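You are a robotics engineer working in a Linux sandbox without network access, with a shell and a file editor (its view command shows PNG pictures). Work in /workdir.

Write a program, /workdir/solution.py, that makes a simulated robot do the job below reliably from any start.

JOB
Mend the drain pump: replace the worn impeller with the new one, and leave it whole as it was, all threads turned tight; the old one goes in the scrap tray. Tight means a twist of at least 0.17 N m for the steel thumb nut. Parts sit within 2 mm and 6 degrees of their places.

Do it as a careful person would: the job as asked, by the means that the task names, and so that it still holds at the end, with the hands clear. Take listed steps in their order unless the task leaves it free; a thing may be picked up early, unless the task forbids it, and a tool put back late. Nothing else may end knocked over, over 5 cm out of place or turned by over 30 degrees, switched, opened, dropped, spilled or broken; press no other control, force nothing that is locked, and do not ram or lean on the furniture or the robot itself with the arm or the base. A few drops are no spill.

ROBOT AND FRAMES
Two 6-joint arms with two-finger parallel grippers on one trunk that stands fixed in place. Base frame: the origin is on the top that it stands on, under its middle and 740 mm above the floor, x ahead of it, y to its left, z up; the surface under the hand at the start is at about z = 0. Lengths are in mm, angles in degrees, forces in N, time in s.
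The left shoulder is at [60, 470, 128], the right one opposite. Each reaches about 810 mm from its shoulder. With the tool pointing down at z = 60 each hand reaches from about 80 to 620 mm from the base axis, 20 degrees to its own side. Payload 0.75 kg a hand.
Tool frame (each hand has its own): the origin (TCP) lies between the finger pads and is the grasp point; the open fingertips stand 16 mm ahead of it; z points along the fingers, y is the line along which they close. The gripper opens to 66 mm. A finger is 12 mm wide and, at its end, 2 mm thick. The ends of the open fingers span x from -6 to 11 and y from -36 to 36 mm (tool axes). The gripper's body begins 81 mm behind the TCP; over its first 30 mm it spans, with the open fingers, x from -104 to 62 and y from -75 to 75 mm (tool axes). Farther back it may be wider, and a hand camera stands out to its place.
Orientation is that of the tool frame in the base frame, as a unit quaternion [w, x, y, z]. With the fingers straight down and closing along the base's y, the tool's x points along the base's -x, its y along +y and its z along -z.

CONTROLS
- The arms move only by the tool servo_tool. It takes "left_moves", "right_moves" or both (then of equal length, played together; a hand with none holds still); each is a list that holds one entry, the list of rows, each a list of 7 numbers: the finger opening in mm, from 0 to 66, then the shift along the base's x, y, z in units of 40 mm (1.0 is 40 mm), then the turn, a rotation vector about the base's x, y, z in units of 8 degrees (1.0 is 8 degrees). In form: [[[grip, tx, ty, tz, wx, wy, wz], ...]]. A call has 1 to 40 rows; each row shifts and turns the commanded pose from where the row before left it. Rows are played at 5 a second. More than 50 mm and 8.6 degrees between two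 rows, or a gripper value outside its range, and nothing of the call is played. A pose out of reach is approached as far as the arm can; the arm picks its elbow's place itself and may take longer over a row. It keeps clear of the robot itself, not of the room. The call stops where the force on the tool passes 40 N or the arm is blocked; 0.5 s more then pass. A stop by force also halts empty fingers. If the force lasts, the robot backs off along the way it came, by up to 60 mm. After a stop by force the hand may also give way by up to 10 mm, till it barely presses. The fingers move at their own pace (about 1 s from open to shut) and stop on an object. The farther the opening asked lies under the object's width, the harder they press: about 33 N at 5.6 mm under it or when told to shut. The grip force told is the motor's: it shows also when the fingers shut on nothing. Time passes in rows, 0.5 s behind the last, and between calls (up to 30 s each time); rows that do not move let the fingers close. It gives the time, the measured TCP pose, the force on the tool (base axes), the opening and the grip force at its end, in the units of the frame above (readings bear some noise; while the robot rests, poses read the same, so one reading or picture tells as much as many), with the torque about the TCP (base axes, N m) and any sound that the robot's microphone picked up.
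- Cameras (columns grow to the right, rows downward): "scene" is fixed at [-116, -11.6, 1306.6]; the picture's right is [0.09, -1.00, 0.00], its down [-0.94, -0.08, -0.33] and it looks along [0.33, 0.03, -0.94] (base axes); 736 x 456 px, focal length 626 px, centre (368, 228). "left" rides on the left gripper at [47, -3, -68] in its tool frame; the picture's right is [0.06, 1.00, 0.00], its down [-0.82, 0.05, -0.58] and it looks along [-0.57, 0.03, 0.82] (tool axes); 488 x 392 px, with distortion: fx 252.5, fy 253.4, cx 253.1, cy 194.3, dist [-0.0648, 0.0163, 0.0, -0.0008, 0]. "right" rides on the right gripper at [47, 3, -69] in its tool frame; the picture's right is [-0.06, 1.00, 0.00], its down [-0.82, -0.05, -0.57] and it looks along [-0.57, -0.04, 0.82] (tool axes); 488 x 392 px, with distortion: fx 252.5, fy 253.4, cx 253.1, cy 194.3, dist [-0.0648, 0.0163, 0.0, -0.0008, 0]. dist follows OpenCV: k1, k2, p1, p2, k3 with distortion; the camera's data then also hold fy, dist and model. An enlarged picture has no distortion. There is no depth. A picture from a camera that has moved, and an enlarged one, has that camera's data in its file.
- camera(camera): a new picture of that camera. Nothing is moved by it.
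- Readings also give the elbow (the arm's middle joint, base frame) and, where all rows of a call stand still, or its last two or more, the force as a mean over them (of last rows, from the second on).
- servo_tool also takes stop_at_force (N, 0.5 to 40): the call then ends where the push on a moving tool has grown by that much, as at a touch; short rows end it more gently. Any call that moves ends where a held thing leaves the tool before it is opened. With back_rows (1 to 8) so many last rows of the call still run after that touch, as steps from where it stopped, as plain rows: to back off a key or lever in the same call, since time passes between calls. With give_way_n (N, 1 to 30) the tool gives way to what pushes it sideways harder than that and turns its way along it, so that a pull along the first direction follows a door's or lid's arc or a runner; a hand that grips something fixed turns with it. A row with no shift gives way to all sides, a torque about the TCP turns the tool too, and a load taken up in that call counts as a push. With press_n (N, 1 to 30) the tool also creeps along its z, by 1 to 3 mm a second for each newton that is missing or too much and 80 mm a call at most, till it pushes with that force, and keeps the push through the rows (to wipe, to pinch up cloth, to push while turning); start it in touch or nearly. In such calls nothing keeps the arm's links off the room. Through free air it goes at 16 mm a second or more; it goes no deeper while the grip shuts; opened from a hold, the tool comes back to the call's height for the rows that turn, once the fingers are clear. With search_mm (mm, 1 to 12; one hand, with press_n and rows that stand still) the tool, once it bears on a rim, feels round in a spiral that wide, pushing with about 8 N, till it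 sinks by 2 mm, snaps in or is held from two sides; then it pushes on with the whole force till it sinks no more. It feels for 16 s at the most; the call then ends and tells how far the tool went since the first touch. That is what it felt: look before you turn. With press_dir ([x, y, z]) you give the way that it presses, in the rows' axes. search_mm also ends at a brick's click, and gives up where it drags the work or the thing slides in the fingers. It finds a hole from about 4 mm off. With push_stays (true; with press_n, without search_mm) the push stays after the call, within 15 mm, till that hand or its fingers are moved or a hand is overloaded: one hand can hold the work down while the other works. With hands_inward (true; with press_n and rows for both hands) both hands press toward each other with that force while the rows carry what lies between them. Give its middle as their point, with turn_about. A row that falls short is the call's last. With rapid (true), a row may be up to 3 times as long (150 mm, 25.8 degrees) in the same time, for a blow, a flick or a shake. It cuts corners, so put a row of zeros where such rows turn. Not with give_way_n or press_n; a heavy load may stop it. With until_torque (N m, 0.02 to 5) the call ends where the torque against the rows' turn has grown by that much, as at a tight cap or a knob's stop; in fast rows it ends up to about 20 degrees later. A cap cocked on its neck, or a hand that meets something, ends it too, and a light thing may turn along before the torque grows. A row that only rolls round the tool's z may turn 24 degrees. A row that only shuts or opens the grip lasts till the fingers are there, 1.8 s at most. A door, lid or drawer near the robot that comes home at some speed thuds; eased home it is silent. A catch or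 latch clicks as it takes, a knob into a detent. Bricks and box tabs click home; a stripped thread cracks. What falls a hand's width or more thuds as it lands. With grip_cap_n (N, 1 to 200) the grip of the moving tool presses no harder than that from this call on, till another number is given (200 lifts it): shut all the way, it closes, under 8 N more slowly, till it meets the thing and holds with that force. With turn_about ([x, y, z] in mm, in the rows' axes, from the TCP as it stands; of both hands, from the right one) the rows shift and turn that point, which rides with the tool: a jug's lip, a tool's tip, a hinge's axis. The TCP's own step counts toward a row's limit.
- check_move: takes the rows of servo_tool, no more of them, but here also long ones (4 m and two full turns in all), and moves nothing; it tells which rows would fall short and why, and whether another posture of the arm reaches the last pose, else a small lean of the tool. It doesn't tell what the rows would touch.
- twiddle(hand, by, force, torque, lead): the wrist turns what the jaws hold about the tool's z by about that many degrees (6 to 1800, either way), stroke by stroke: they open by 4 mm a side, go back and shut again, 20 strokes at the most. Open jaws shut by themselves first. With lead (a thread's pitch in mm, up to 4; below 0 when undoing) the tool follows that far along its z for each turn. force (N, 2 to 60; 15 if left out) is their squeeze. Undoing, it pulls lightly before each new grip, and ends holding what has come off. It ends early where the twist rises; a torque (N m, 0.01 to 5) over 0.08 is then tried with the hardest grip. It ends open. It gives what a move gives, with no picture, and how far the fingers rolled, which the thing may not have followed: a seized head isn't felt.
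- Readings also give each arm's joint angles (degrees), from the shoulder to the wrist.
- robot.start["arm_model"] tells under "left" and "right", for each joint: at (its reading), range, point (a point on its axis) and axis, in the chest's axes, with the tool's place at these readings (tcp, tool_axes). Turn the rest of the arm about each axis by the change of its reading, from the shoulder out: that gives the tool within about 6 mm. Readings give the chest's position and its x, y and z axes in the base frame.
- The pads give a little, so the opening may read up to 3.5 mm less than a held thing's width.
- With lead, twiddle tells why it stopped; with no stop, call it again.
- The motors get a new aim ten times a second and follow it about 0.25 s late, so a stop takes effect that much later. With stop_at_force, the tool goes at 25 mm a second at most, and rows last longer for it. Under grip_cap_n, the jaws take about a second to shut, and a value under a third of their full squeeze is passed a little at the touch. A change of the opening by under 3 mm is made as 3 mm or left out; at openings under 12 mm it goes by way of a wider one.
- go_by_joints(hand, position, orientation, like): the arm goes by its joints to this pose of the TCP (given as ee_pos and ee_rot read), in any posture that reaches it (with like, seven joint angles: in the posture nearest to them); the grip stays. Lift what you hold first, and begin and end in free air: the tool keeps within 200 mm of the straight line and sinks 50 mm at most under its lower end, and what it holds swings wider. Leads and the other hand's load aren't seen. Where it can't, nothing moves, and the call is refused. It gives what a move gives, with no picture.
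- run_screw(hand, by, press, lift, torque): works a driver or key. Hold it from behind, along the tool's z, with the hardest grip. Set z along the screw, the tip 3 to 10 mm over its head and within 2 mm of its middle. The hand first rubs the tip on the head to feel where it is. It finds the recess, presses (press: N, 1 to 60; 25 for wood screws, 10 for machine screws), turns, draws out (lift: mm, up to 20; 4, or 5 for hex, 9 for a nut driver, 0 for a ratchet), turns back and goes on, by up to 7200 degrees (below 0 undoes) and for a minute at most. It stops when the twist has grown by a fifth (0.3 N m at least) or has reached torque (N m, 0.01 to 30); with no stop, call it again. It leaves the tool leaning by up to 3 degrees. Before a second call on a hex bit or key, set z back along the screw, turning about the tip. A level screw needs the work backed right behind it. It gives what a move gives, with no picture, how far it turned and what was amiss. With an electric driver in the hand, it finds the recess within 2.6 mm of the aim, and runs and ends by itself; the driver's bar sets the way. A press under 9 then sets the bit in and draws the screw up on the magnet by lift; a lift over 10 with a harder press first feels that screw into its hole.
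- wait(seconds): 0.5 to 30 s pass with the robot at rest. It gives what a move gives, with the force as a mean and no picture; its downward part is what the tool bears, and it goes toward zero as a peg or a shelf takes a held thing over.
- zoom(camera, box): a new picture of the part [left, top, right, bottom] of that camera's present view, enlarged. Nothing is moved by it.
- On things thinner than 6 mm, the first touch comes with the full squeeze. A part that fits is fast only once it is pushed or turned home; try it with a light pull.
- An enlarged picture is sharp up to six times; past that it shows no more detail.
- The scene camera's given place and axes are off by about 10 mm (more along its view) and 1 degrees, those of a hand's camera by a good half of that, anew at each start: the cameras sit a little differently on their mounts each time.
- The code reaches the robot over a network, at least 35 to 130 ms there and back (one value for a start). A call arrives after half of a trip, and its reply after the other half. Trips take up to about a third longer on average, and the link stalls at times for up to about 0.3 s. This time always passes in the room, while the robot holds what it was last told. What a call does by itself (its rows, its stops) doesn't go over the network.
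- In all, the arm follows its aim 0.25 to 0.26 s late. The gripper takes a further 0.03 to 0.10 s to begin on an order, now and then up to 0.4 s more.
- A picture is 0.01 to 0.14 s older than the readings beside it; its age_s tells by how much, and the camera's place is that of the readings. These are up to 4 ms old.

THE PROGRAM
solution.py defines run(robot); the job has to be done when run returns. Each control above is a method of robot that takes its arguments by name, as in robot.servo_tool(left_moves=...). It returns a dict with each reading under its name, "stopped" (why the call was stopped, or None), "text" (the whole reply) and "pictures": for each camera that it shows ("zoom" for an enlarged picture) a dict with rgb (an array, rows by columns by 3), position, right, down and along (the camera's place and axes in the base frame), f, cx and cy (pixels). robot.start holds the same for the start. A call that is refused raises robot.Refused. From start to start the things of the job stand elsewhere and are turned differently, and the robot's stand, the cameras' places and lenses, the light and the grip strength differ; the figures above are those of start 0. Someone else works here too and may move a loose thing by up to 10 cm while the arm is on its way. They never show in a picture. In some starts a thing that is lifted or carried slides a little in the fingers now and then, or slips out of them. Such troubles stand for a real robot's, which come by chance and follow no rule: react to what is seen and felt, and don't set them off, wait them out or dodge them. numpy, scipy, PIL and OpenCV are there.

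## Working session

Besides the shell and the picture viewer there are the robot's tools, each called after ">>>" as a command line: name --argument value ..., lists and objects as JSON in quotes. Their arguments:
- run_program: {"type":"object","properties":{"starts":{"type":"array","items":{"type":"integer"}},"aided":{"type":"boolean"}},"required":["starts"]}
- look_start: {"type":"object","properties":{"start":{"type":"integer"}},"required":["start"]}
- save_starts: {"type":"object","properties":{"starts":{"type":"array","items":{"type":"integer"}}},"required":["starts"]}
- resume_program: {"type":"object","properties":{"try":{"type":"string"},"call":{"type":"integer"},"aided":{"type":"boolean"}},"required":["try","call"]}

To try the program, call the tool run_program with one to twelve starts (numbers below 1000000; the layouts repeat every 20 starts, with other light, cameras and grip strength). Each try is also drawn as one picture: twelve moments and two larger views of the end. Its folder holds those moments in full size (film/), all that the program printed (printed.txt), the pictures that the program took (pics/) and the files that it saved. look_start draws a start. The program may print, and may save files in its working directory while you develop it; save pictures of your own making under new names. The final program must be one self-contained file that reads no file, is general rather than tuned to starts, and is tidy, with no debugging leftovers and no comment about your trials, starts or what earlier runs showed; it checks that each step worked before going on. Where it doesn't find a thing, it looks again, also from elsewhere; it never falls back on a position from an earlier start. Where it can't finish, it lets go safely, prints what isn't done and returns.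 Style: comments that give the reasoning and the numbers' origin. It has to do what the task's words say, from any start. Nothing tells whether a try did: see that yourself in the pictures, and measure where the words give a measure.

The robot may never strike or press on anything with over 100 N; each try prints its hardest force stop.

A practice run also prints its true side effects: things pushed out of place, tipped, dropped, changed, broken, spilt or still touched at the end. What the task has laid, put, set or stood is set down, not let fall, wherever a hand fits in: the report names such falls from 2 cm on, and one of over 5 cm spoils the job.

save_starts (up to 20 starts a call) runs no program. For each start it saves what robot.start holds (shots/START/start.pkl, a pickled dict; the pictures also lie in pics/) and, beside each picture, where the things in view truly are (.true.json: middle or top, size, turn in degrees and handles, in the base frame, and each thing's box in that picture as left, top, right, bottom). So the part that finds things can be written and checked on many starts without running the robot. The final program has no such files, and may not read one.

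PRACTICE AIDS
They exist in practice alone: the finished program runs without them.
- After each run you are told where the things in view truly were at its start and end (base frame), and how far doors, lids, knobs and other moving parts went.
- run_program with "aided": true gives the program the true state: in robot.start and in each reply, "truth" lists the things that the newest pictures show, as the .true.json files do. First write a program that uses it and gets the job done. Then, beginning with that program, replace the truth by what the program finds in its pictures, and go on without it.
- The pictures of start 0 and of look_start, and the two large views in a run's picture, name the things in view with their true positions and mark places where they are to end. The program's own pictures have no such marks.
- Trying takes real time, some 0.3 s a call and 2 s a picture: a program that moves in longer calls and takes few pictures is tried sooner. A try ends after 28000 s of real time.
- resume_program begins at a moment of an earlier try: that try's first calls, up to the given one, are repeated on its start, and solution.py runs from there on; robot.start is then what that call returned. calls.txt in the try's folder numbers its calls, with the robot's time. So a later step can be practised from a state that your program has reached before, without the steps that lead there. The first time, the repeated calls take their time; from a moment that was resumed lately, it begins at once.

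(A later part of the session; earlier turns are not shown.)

View /workdir/m1.png

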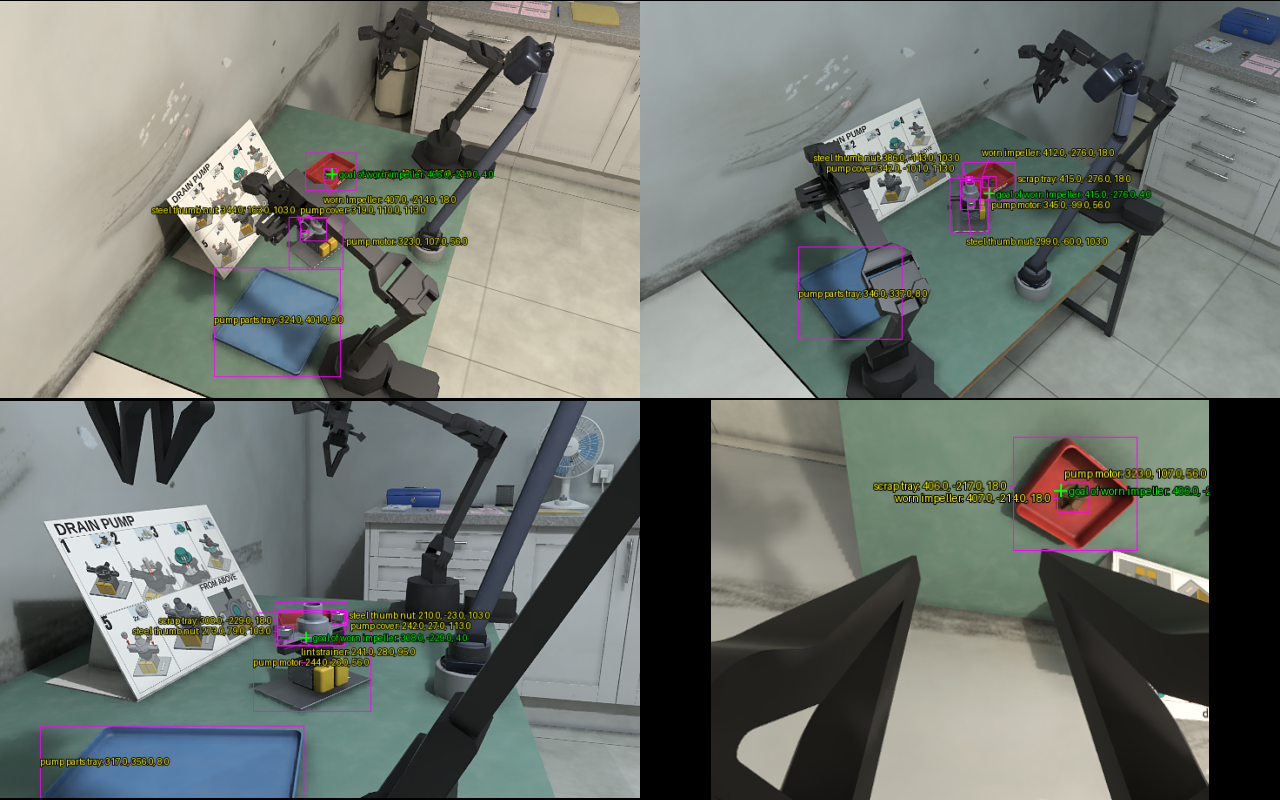

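```bash
cd /workdir && md5sum solution.py old/final1.py && ls src && wc -l src/* solution.py
```

```text
4b7e069ef9bd5fcf0d3e4d4e591f5d85  solution.py
4b7e069ef9bd5fcf0d3e4d4e591f5d85  old/final1.py
a_geom.py
b_models.py
c_vision.py
d_hand.py
e_job.py
f_work.py
    91 src/a_geom.py
   118 src/b_models.py
   325 src/c_vision.py
   424 src/d_hand.py
   436 src/e_job.py
   550 src/f_work.py
  1915 solution.py
  3859 total
```

```bash
cd /workdir && cat src/f_work.py
```

```text
# ---------------------------------------------------------------- the work

class Job(Bench):
    """The handling of the parts, and the steps that are made of it."""
    scrapped = False  # whether the worn impeller has been set down in its tray

    # -------- how to take a part, and where to leave it

    def bound_for(self, part):
        """The hand that is to bring a loose part to its last place, and that place."""
        if part is self.worn:
            return self.hand_for(self.tray[:3, 3]), self.tray
        return part.hand, self.home(part, part.entry + 5)

    def grasps(self, hand, part, at, to=None):
        """Ways to take a loose part that is at this pose, each as the tool's slant against the part's axis, its
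        pose and the width between the pads. First come those that suit the pose `to`, where the wrist is to
        be straight and may have to lean for the reach; then the others, the least slanted first."""
        yaw, least = hand.azimuth(at[:3, 3]), 0
        if to is not None:
            there = apply(to, part.pinch * UP)
            least = hand.lean_needed(tool(there, hand.azimuth(there), at=PINCH))
            if part.ears:  # each ear is to go back on its own stud
                yaw = hand.azimuth(there) + bearing(at[:3, 0]) - bearing(to[:3, 0])
        if 15 < tilt(at) < 170:  # the pads are to close level
            yaw = bearing(at[:3, 2])
        tipped, own = rot(swing(UP, at[:3, 2])), apply(at, part.points)
        slants = [least, least + 7, least + 14] + [sign * slant for slant in range(0, 181, 7) for sign in (1, -1)]
        for slant, (height, width), turn in itertools.product(slants, part.grips, TURNS):
            centre = apply(at, height * UP)
            T = turn_at(tipped, centre) @ tool(centre, yaw + turn, slant, PINCH)
            if T[2, 2] < -0.64 and (width == part.width or tilt(at) > 100):  # the tool leans by 50 degrees at the most
                lift = max(0, own[:, 2].min() + 1.5 - apply(T, FINGERTIP * [1, 0, 1])[:, 2].min())
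                T = shift(z=lift) @ T
                near = apply(inv(T), own)
                if (lift < 4 and not within_hand(near[np.abs(near[:, 1]) > width / 2 + 2], 70, 1).any()
                        and hand.spare_reach(T @ shift(z=-65)) > -40):  # from where the hand comes
                    yield slant - least, T, width

    def grasp(self, hand, part, to=None):
        """The best way to take a part: its faults, slant, tool pose and width. After a miss the next best is tried."""
        if part.fitted:
            here = apply(self.place(part), part.pinch * UP)
            points = [here] if to is None else [here, apply(to, part.pinch * UP)]
            lean = max(hand.lean_needed(tool(point, hand.azimuth(point), at=PINCH)) for point in points)
            return 0, 0, tool(here, hand.azimuth(here), lean, PINCH), part.width
        obstacles, options = self.obstacles(part), []
        for slant, T, width in self.grasps(hand, part, part.pose, to):
            options.append((self.faults(hand, T, width, obstacles), slant, T, width))
            if sum(option[0] == 0 for option in options) > part.misses:
                break
        options = sorted((option for option in options if option[0] < BARRED), key=lambda option: option[0])
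        return options[min(part.misses, len(options) - 1)] if options else (BARRED, 0, None, 0)

    def any_pinch(self, hand, nut):
        """Like grasp, but across whatever of a nut is turned toward the pads, which is 29 mm at the most."""
        middle, obstacles, width = nut.middle(nut.pose), self.obstacles(nut), 25
        poses = [tool(middle, hand.azimuth(middle) + turn, lean, PINCH)
                 for lean in (0, 15, -15, 30, -30) for turn in sorted(range(-135, 136, 15), key=abs)]
        faults = [self.faults(hand, T, width, obstacles) for T in poses]
        return min(faults), 0, poses[np.argmin(faults)], width

    def standing(self, hand, point, turn=0, tip=0):
        """The held part's pose on the level of this point, with the wrist turned and the part tipped so far."""
        R = (tool(point, hand.azimuth(point) + turn) @ hand.held)[:3, :3]
        slant = swing(UP, R[:, 2])
        return hand.part.resting(rot(tip * unit(slant) - slant) @ R, point)

    def spots(self, hand, taker, tip, margin):
        """Poses for the held part, tipped so far, with this margin round them on the bare mat or in the parts
        tray. They lie within easy reach and, unless another hand is to take the part, about 180 mm from the pump,
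        where the gripper's body clears it."""
        part, table, obstacles = hand.part, self.table, self.obstacles(hand.part)
        room = table.room - max(part.radius, part.width / 2 + 15) - margin
        points = table.POINTS[::4, ::4].reshape(-1, 3)
        points = points[(np.abs(hand.distance(points) - 410) < 155) & (table.at(room, points) > 0)]
        if taker is hand:  # what both hands reach is kept free for parts that change hands
            shared = self.other(hand).distance(points) < 620
            cost = np.abs(norm(points - self.pump[:3, 3], axis=1) - 180) + 200 * shared
        else:
            cost = np.maximum(hand.distance(points), taker.distance(points))
        cost += 3 * np.maximum(0, np.maximum(200 - norm(points, axis=1), 290 - hand.distance(points)))  # cramped places

        def serves(spot):
            footing = part.footing(spot)
            return (table.at(room, footing).min() > 0  # and a finger needs 22 mm between two parts
                    and all(norm(footing[:, None] - other.footing(other.pose), axis=2).min()
                            > part.radius + other.radius + 22 + margin for other in self.lying_about())
                    and not self.faults(hand, spot @ inv(hand.held), hand.width, obstacles))
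        for point in points[np.argsort(cost)][:150]:
            poses = (self.standing(hand, point + table.floor(point) * UP, turn, tip) for turn in TURNS)
            yield from itertools.islice(filter(serves, poses), 1)

    def free_spot(self, hand):
        """A pose in which to leave the held part, so that it can be taken again and be brought on its way. A part
        that is held aslant is brought as near to upright as the tool can lean, which is a good 40 degrees."""
        part, slant = hand.part, norm(swing(-UP, hand.held[:3, 2]))
        obstacles = np.vstack([self.obstacles(part), *(apply(self.home(nut), nut.points) for nut in self.nuts)])
        for tip in (tip for tip in range(0, 181, 10) if abs(tip - slant) < 46):
            margins = (50, 25, 8) if tip else (25, 8)
            for (taker, to), margin in itertools.product((self.bound_for(part), (hand, None)), margins):
                for spot in self.spots(hand, taker, tip, margin):
                    stood = part.resting(upright(spot)[:3, :3], np.r_[part.middle(spot)[:2], part.lowest(spot)])
                    ways = itertools.takewhile(lambda way: 0 <= way[0] < 15, self.grasps(taker, part, stood, to))
                    if any(not self.faults(taker, T, width, obstacles) for _, T, width in ways):
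                        note("spot", spot[:3, 3], tip, margin, slant, hand.roll(spot @ inv(hand.held)), taker.name, to is not None)  # DBG
                        return spot
        raise Trouble(f"there is no free place for the {part.name}")

    # -------- taking and setting down

    def reach_for(self, hand, part, way=None):
        """Brings the open fingers round a part, with a look from 65 mm and one from 20 mm before it. Returns
        the width that they are to shut on. way plans the grasp anew whenever the part is found elsewhere."""
        for _ in range(3):
            before, (faults, _, grasp, width) = self.place(part), (way or self.grasp)(hand, part)
            if faults >= BARRED:
                raise Trouble(f"the fingers can't get at the {part.name}")
            note("grasp", hand.name, faults, _, width, hand.roll(grasp), tilt(grasp @ pose(DOWN)))  # DBG
            self.go(hand, hand.within_reach(grasp @ shift(z=-65)), grip=min(66, width + 17))
            self.see(hand, part, 30)
            if norm((self.place(part) - before)[:3, 3]) < 10:
                break
        pinch = apply(inv(before) @ grasp, PINCH)

        def followed():
            return shift(*(apply(self.place(part), pinch) - apply(before, pinch))) @ grasp
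        near = hand.within_reach(followed() @ shift(z=-20))
        hand.move(near)
        hand.trim(near, within=(2, 5, 2))
        self.see(hand, part, 8)
        free = hand.force[2]
        hand.nudge(*hand.error(followed()), rows=3)
        note("reached", hand.force[2] - free)  # DBG
        if hand.force[2] - free > 15:  # more than friction accounts for
            part.misses += 1
            raise Trouble(f"a finger lands on something beside the {part.name}")
        hand.trim(followed())
        return width

    def take(self, hand, part, to=None):
        """Takes a part off the pump or the table, to be brought to this pose."""
        width = self.reach_for(hand, part, functools.partial(self.grasp, to=to))
        if not -3.8 < hand.set_grip(0, grip_cap_n=part.squeeze) - width < 1.6:  # a thin rim sinks into the pads
            note("missed", hand.gap, view=hand.look())  # DBG
            hand.set_grip(min(66, width + 17))
            part.misses += 1
            raise Trouble(f"the fingers miss the {part.name}")
        note("gripped", hand.gap - width)  # DBG
        hand.part, hand.held, hand.width = part, inv(hand.pose) @ self.place(part), width
        from_pump, part.fitted, part.pose, part.misses = part.fitted, False, None, 0
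        if from_pump:
            self.pull(hand, part.entry + 10)
        else:
            hand.rise(25)
        self.see_held(hand)

    def draw_out(self, hand, nut):
        """Draws a nut that has rolled against something 40 mm away from it, in a light pinch along that thing."""
        width = self.reach_for(hand, nut, self.any_pinch)
        middle, obstacles, across = nut.middle(nut.pose), self.obstacles(nut), heading(bearing(hand.pose[:3, 1]) + 90)
        away = max((40 * across, -40 * across), key=lambda step: norm(obstacles - middle - step / 2, axis=1).min())
        note("draw", middle, away)  # DBG
        hand.set_grip(0, grip_cap_n=8)
        hand.nudge(away + 3 * UP, rows=8)
        hand.set_grip(width + 17)
        hand.back_out(32)
        nut.pose = shift(*away) @ nut.pose
        if not self.inspect(nut, 40):
            raise Trouble("a thumb nut has rolled away")

    def fetch(self, part):
        """Gets a part into the hand that is to bring it to its last place, held as that place asks. A part that
        has fallen over, or that the hand gets at only aslant or not at all, is first stood in a better place."""
        hand, to = self.bound_for(part)
        for attempt in range(6):
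            first = part.hand
            if not part.fitted:
                ways = {each: self.grasp(each, part, to if each is hand else None) for each in (hand, self.other(hand))}
                faults, slant = ways[hand][:2]
                if not faults and (0 <= slant < 15 or attempt > 3 and abs(slant) < 30):
                    return self.take(hand, part, to)
                first = min(ways, key=lambda each: (ways[each][0], max(35, abs(ways[each][1]))))
                pinches = {each: self.any_pinch(each, part)[0] for each in self.hands if part in self.nuts}
                if pinches and ways[first][0] > min(pinches.values()) + 2:
                    self.draw_out(min(pinches, key=pinches.get), part)
                    continue
            elif first is hand:
                return self.take(hand, part, to)
            self.take(first, part)
            self.put_down(first, self.free_spot(first))
        raise Trouble(f"the {part.name} can't be brought into the {hand.name} hand")

    def let_go(self, hand):
        hand.part = None
        hand.set_grip(min(66, hand.width + 14))
        hand.back_out(32)

    def roll_up(self, hand):
        """Rolls a tipped part over the edge that it stands on until it will fall on its foot. The mat grips that
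        edge under a light push, while the part turns between the loosened pads and the tool straightens."""
        part, hand.part = hand.part, None
        pinch, aims = apply(inv(hand.held), PINCH), [shift(z=-5) @ hand.aim]
        while tilt(part.pose) > 30:
            points, turn = apply(part.pose, part.points), 6 * unit(swing(part.pose[:3, 2], UP))
            before, part.pose = part.pose, turn_at(rot(turn), points[np.argmin(points[:, 2])]) @ part.pose
            step = (apply(part.pose, pinch) - apply(before, pinch)) * [1.2, 1.2, 1]  # more, as the arm lags
            aims.append(shift(*step) @ turn_at(rot(-0.25 * turn), apply(aims[-1], PINCH)) @ aims[-1])
        hand.play(aims, 0, grip_cap_n=4)
        note("rolled", hand.gap, hand.force, apply(hand.pose, PINCH) - apply(part.pose, pinch), view=hand.look())  # DBG

    def put_down(self, hand, spot):
        """Lowers the held part into this pose on a level surface and lets go of it."""
        part, floor = hand.part, hand.part.lowest(spot)
        self.go(hand, hand.within_reach(shift(z=25) @ spot @ inv(hand.held)))
        self.see_held(hand)
        low = shift(z=12) @ spot @ inv(hand.held)
        hand.move(low)
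        hand.trim(low, within=(6, 6, 2.5))
        free = hand.force[2]
        for _ in range(3):
            above = part.lowest(self.place(part)) - floor
            note("down", above, hand.force)  # DBG
            if above < 1.5 or hand.force[2] - free > 4:  # the readings' height is good to 1.5 mm
                break
            hand.nudge(-(above + 1) * UP, rows=int(above / 5) + 1)
        part.pose = part.resting(spot[:3, :3], np.r_[part.middle(self.place(part))[:2], floor])
        if tilt(spot) > 45:
            self.roll_up(hand)
        self.let_go(hand)
        if tilt(spot) < 1 and hand.pose[2, 2] < -0.85:
            self.see(hand, part, 8)
        elif not self.inspect(part, 35):
            raise Trouble(f"the {part.name} is not where it was left")

    # -------- fitting

    def goal(self, hand, above):
        """The tool's pose that holds its part upright this far above its seat, with the wrist's roll kept."""
        part = hand.part
        home, now = self.home(part, above), self.place(part)
        yaw = bearing(now[:3, 0]) - bearing(home[:3, 0]) + hand.azimuth(home[:3, 3]) - hand.azimuth(now[:3, 3])
        return home @ pose(rot_z(180 * round(yaw / 180) if part.ears else yaw)) @ inv(hand.held)

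    def off_axis(self, hand):
        """The held part's height over its seat, and the shift and turn that would bring it onto its axis."""
        above = (inv(self.home(hand.part)) @ self.place(hand.part))[2, 3]
        return (above, *hand.error(self.goal(hand, above), hand.held[:3, 3]))

    def line_up(self, hand):
        """Steers the part to within 0.7 mm of its axis while it comes down to 3 mm above the entry. Joints
        that keep moving the same way don't stick, and the chamfers take up 1.3 mm."""
        for _ in range(12):
            above, offset, turn = self.off_axis(hand)
            clearance = above - hand.part.entry
            if clearance < 6 and norm(offset[:2]) < 0.7 and norm(turn) < 1:
                break
            hand.nudge(0.6 * offset - np.clip(0.6 * (clearance - 3), -3, 7) * UP, 0.6 * turn * (norm(turn) > 0.6),
                       hand.held[:3, 3])
        note("lined", _, above, offset, turn, hand.force)  # DBG

    def ease_in(self, hand):
        """Wiggles the part down as far as it can go without being screwed; False if it won't.

        The arm gives about 0.7 N for each mm that the command lies beyond it, so the push is bounded both by
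        the force that is read and by that lead. A part that seems to pass its seat is sliding in the pads.
        """
        part, rest, free = hand.part, hand.part.rest, hand.force[2]
        above, offset, _ = self.off_axis(hand)
        lead = stalls = 0
        while above > rest - 1.5 and stalls < (5 if above > rest + 2 else 1 if part.push < 10 else 2):
            entered, force = above < part.entry - 2.5, hand.force
            down = min(7, max(above - rest, 0) + 4, 6 + 2 * part.push - lead) * (force[2] - free < part.push)
            # Beyond the 6 N that friction can account for, a sideways force is given way to.
            aside = 0.6 * offset * (not entered) + 0.4 * unit(force * [1, 1, 0]) * max(0, norm(force[:2]) - 6)
            hand.wiggle(aside - down * UP, part.wiggle, 0 if entered or stalls < 2 else 1 + stalls)
            before, (above, offset, _) = above, self.off_axis(hand)
            lead += down - (before - above)
            stalls = stalls + 1 if before - above < 0.7 else 0
            note("ease", above, offset[:2], hand.force, down, lead, stalls)  # DBG
        hand.nudge(max(0, lead - 3) * UP)
        return above <= rest + 2

    def insert(self, hand):
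        """Puts the held part into its place on the pump and lets go of it."""
        part, height = hand.part, hand.part.entry + 18
        straight = self.standing(hand, self.home(part, height)[:3, 3]) @ inv(hand.held)
        self.go(hand, hand.within_reach(self.goal(hand, height) if part.ears else straight, -2))
        for _ in range(4):
            self.see_pump(hand)
            self.see_held(hand)
            self.line_up(hand)
            if self.ease_in(hand):
                part.fitted, part.offset = True, part.rest * UP
                return self.let_go(hand)
            self.pull(hand, part.entry + 15)
        raise Trouble(f"the {part.name} does not go into its place")

    def pull(self, hand, height):
        """Draws the held part up to this height over its seat. The impeller sits so tight on its shaft that a
        straight pull would lift the pump, so it is twisted off. The pump starts to tip at 8 N: a part that
        holds against 7 N is left where it is."""
        part, start = hand.part, hand.aim[2, 3]
        if part.solids is IMPELLER:
            ends = hand.roll_range(hand.pose)
            for sweep in range(16):
                if self.off_axis(hand)[0] > part.entry + 1:
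                    break
                hand.spin_to(0.85 * ends[sweep % 2], rise=4 * (hand.force[2] > -7))
                note("pull", self.off_axis(hand)[0], hand.force)  # DBG
            hand.spin_to(0)
        for rise in (12, None):
            hand.rise(rise or max(0, height - self.off_axis(hand)[0]) + 8)
            note("lift", self.off_axis(hand)[0], hand.force)  # DBG
            if hand.force[2] < -7:
                hand.nudge((start - hand.aim[2, 3]) * UP, rows=8)
                part.fitted = True
                self.let_go(hand)
                raise Trouble(f"the {part.name} does not come off")

    # -------- the nuts

    def roll_round(self, hand, nut, roll):
        """Rolls the open fingers round a nut to this angle. Their tips pass 6 mm over the cover's ear, so a hand
        that has sunk by half of that is raised first."""
        sunk = nut.pinch - apply(inv(self.place(nut)) @ hand.pose, PINCH)[2]
        if sunk > 3:
            hand.settle(sunk * UP, (9, 2.5))
        hand.spin_to(roll)

    def take_hold(self, hand, nut, roll, squeeze, point=PINCH):
        """Rolls the open fingers to this angle, brings this point of them to the nut and shuts them. A hand that is
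        corrected at each stroke chases the pump over the mat, so a light grip is centred only roughly, unless the
        nut is near the pads' far edge, over which it would be squeezed out."""
        self.roll_round(hand, nut, roll)
        offset = apply(self.place(nut), nut.pinch * UP) - apply(hand.pose, point)
        roughly = squeeze <= 10 and offset @ hand.pose[:3, 0] > -1.8
        hand.settle(offset, (3.5, 3) if roughly else (2, 2.5))
        if abs(hand.set_grip(0, grip_cap_n=squeeze) - nut.width) > 2.5:
            raise Trouble("the fingers miss a thumb nut")

    def turn(self, hand, nut, angle, press=0, point=PINCH):
        """Turns the gripped nut clockwise by this angle and follows it along its thread. False if the
        fingers have come closer, for then they are sliding off its rim."""
        hand.spin(angle, -PITCH * angle / 360 - press, point)
        note("turn", angle, hand.gap, hand.twist, hand.force)  # DBG
        return hand.gap > nut.width - 1.6

    def gauge(self, hand, nut):
        """Lets go of the nut, straightens the wrist and measures how high the nut stands, to about 0.6 mm."""
        hand.set_grip(nut.width + 12)
        self.roll_round(hand, nut, 0)
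        if not self.see_fitted(hand, nut):
            raise Trouble("a thumb nut is not on its stud")
        return nut.rise

    def unscrew(self, hand, nut):
        """Turns a nut back until it is seen a turn from the end of its thread, and then nearly two turns more.
        The first stroke has to break it loose; after that a light grip keeps the arm from dragging the pump."""
        self.reach_for(hand, nut)
        low, high = hand.roll_range(hand.pose)
        beyond = 0
        for _ in range(int(4 * 360 * THREAD / PITCH / (high - low))):
            self.take_hold(hand, nut, low, 10 if nut.rise > 0.35 else 33)
            self.turn(hand, nut, low - high)
            beyond += (high - low) * (nut.rise > THREAD - 1.1)
            self.gauge(hand, nut)
            if beyond > 600:
                return hand.rise(25)
        raise Trouble("a thumb nut does not come loose")

    def run_down(self, hand, nut):
        """Turns a nut on with a light grip until it is about half a turn above its seat."""
        low, high = hand.roll_range(hand.pose)
        left = np.inf
        for _ in range(int(4 * 360 * THREAD / PITCH / (high - low))):
            if self.gauge(hand, nut) < 0.9 or left < high - low:
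                return
            left = 360 * (nut.rise - 0.6) / PITCH
            self.take_hold(hand, nut, high, 10)
            self.turn(hand, nut, min(high - low, left), press=3 * (nut.rise > THREAD - 0.8))
        raise Trouble("a thumb nut does not take its thread")

    def tighten(self, hand, nut):
        """Feels for the nut's seat in short steps, then tightens it.

        Past the seat the twist grows by 0.022 N m a degree, and pads that slip round a tight nut walk off it.
        So it is turned about their middle, and held with 22 N, which slips at 0.26 N m and so bounds the
        twist of the step that meets the seat.
        """
        low, high = hand.roll_range(hand.pose)
        for _ in range(6):
            self.roll_round(hand, nut, 0.6 * high)
            hand.spin(10)
            friction = hand.twist  # the last joint's own
            self.take_hold(hand, nut, 0.6 * high - 10, 22, PAD)
            holds = True
            while holds and hand.twist - friction < 0.12 and hand.roll(hand.aim) > low + 45:
                holds = self.turn(hand, nut, 16, point=PAD)
            if holds and hand.twist - friction >= 0.12:
                hand.set_grip(0, grip_cap_n=33)
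                for _ in range(9):
                    if not self.turn(hand, nut, 3, point=PAD):
                        break
                    if hand.twist - friction > TIGHT:
                        print(f"A thumb nut is tightened to {hand.twist - friction:.2f} N m.")
                        return
            self.gauge(hand, nut)
        raise Trouble("a thumb nut does not get tight")

    # -------- the steps of the job; each can be taken up again after a mishap

    def find_spare(self, part):
        if part.pose is None:
            self.find_loose(part, self.table.middle(self.table.blue))

    def set_aside(self, part):
        """Takes a part off the pump and stands it on the table. One that has slipped out of the fingers is left
        where it is until it is needed, unless it reaches up to the housing, where it is in the way."""
        if part.fitted:
            if part in self.nuts:
                self.unscrew(part.hand, part)
            self.take(part.hand, part)
        elif part.highest(part.pose) > 64:
            self.fetch(part)
        else:
            return
        self.put_down(part.hand, self.free_spot(part.hand))

    def see_tray(self, hand):
        self.go(hand, hand.watching(self.tray[:3, 3], 130))
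        others = [(self.pump_solids(), self.pump), *self.carried(hand)]
        tray, share = find_tray([hand.look()], self.tray[:3, 3], others)
        if share < 0.2:  # the fingers and the impeller hide half of it
            raise Trouble("the scrap tray is not where it was")
        self.tray = tray

    def scrap(self, part):
        """Sees to it that the part is in the scrap tray. If it has only fallen into it, it is taken up again and
        set down, provided that the hand fits in."""
        hand = self.bound_for(part)[0]
        if not part.fitted:
            self.see_tray(hand)
            to_stay = self.scrapped or part.misses > 3 or self.grasp(hand, part)[0] >= BARRED
            if to_stay and within_tray(self.tray, part.middle(part.pose)):
                return self.see(hand, part, 30)
        self.fetch(part)
        hand = self.holder(part)
        self.see_tray(hand)
        spots = [self.standing(hand, apply(self.tray, TRAY_FLOOR * UP), turn) for turn in TURNS]
        faults = [self.faults(hand, spot @ inv(hand.held), hand.width, self.obstacles(part)) for spot in spots]
        self.put_down(hand, spots[np.argmin(faults)])
        self.scrapped = True

    def put_on(self, part):
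        if not part.seated:
            self.fetch(part)
            self.insert(part.hand)
            if not (self.see_fitted(part.hand, part) and part.seated):
                raise Trouble(f"the {part.name} does not sit right")

    def screw_on(self, nut):
        hand = nut.hand
        self.put_on(nut)
        self.reach_for(hand, nut)
        self.run_down(hand, nut)
        self.tighten(hand, nut)
        if self.gauge(hand, nut) > 2:
            self.unscrew(hand, nut)
            raise Trouble("a thumb nut jams above its seat")
        hand.rise(25)

    def release(self, hand):
        """Empties a hand after a mishap. A part that is still in the pump is left there, for lifting it
        might lift the pump."""
        part, (above, offset, _) = hand.part, self.off_axis(hand)
        if hand.gap < hand.width - 5:
            part.pose, hand.part = self.place(part), None
        elif above < part.entry + 2 and norm(offset[:2]) < 8:
            part.fitted, part.offset = True, max(0, above) * UP
            self.let_go(hand)
        else:
            self.put_down(hand, self.free_spot(hand))

    def back_off(self):
        """Empties, opens and parks both hands."""
        for hand in self.hands:
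            if hand.part:
                self.release(hand)
            if hand.station is None:
                hand.set_grip(np.clip(hand.gap, 45, 66))
                hand.back_out(20)
            hand.park()

    def recover(self, part):
        """Looks anew at the pump, the table and the part."""
        self.back_off()
        self.find_pump_again(part)
        self.survey()
        if not self.on_pump(part):
            self.find_loose(part, self.home(part)[:3, 3] if part.pose is None else part.pose[:3, 3])

    def do(self, step, part, attempts=10):
        """Carries out a step; after a mishap it takes stock and goes on from what it then finds."""
        for attempt in range(1, attempts + 1):
            try:
                if attempt > 1:
                    self.recover(part)
                return step(part)
            except Trouble as trouble:
                trace()  # DBG
                if attempt == attempts:
                    raise
                print(f"Looking again, as {trouble}.")

    def stand_down(self):
        """Leaves both hands empty and clear of the table's things."""
        for _ in range(3):
            try:
                return self.back_off()
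            except Trouble as trouble:
                print(f"While standing down, {trouble}.")

    def steps(self):
        """The job in the order of the pump's leaflet, each step with its words."""
        return [("find the {}", self.find_spare, self.new),
                *(("take off the {}", self.set_aside, part) for part in (*self.nuts, self.cover, self.strainer)),
                ("put the {} in the scrap tray", self.scrap, self.worn),
                *(("fit the {}", self.put_on, part) for part in (self.new, self.strainer, self.cover)),
                *(("screw the {} tight", self.screw_on, nut) for nut in self.nuts),
                ("see that the {} is still in the scrap tray", self.scrap, self.worn)]


def run(robot):
    job = Job(robot)
    to_do = job.steps()
    try:
        job.calibrate_hands()
        job.survey()
        while to_do:
            _, step, part = to_do[0]
            stage(job, 12 - len(to_do), step.__name__, part)  # DBG
            job.do(step, part)
            del to_do[0]
        print("The pump is mended.")
    except Trouble as trouble:
        print(f"Giving up, as {trouble}.")
        print("Not done:", "; ".join(words.format(part.name) for words, _, part in to_do) + ".")
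    finally:
        job.stand_down()
```

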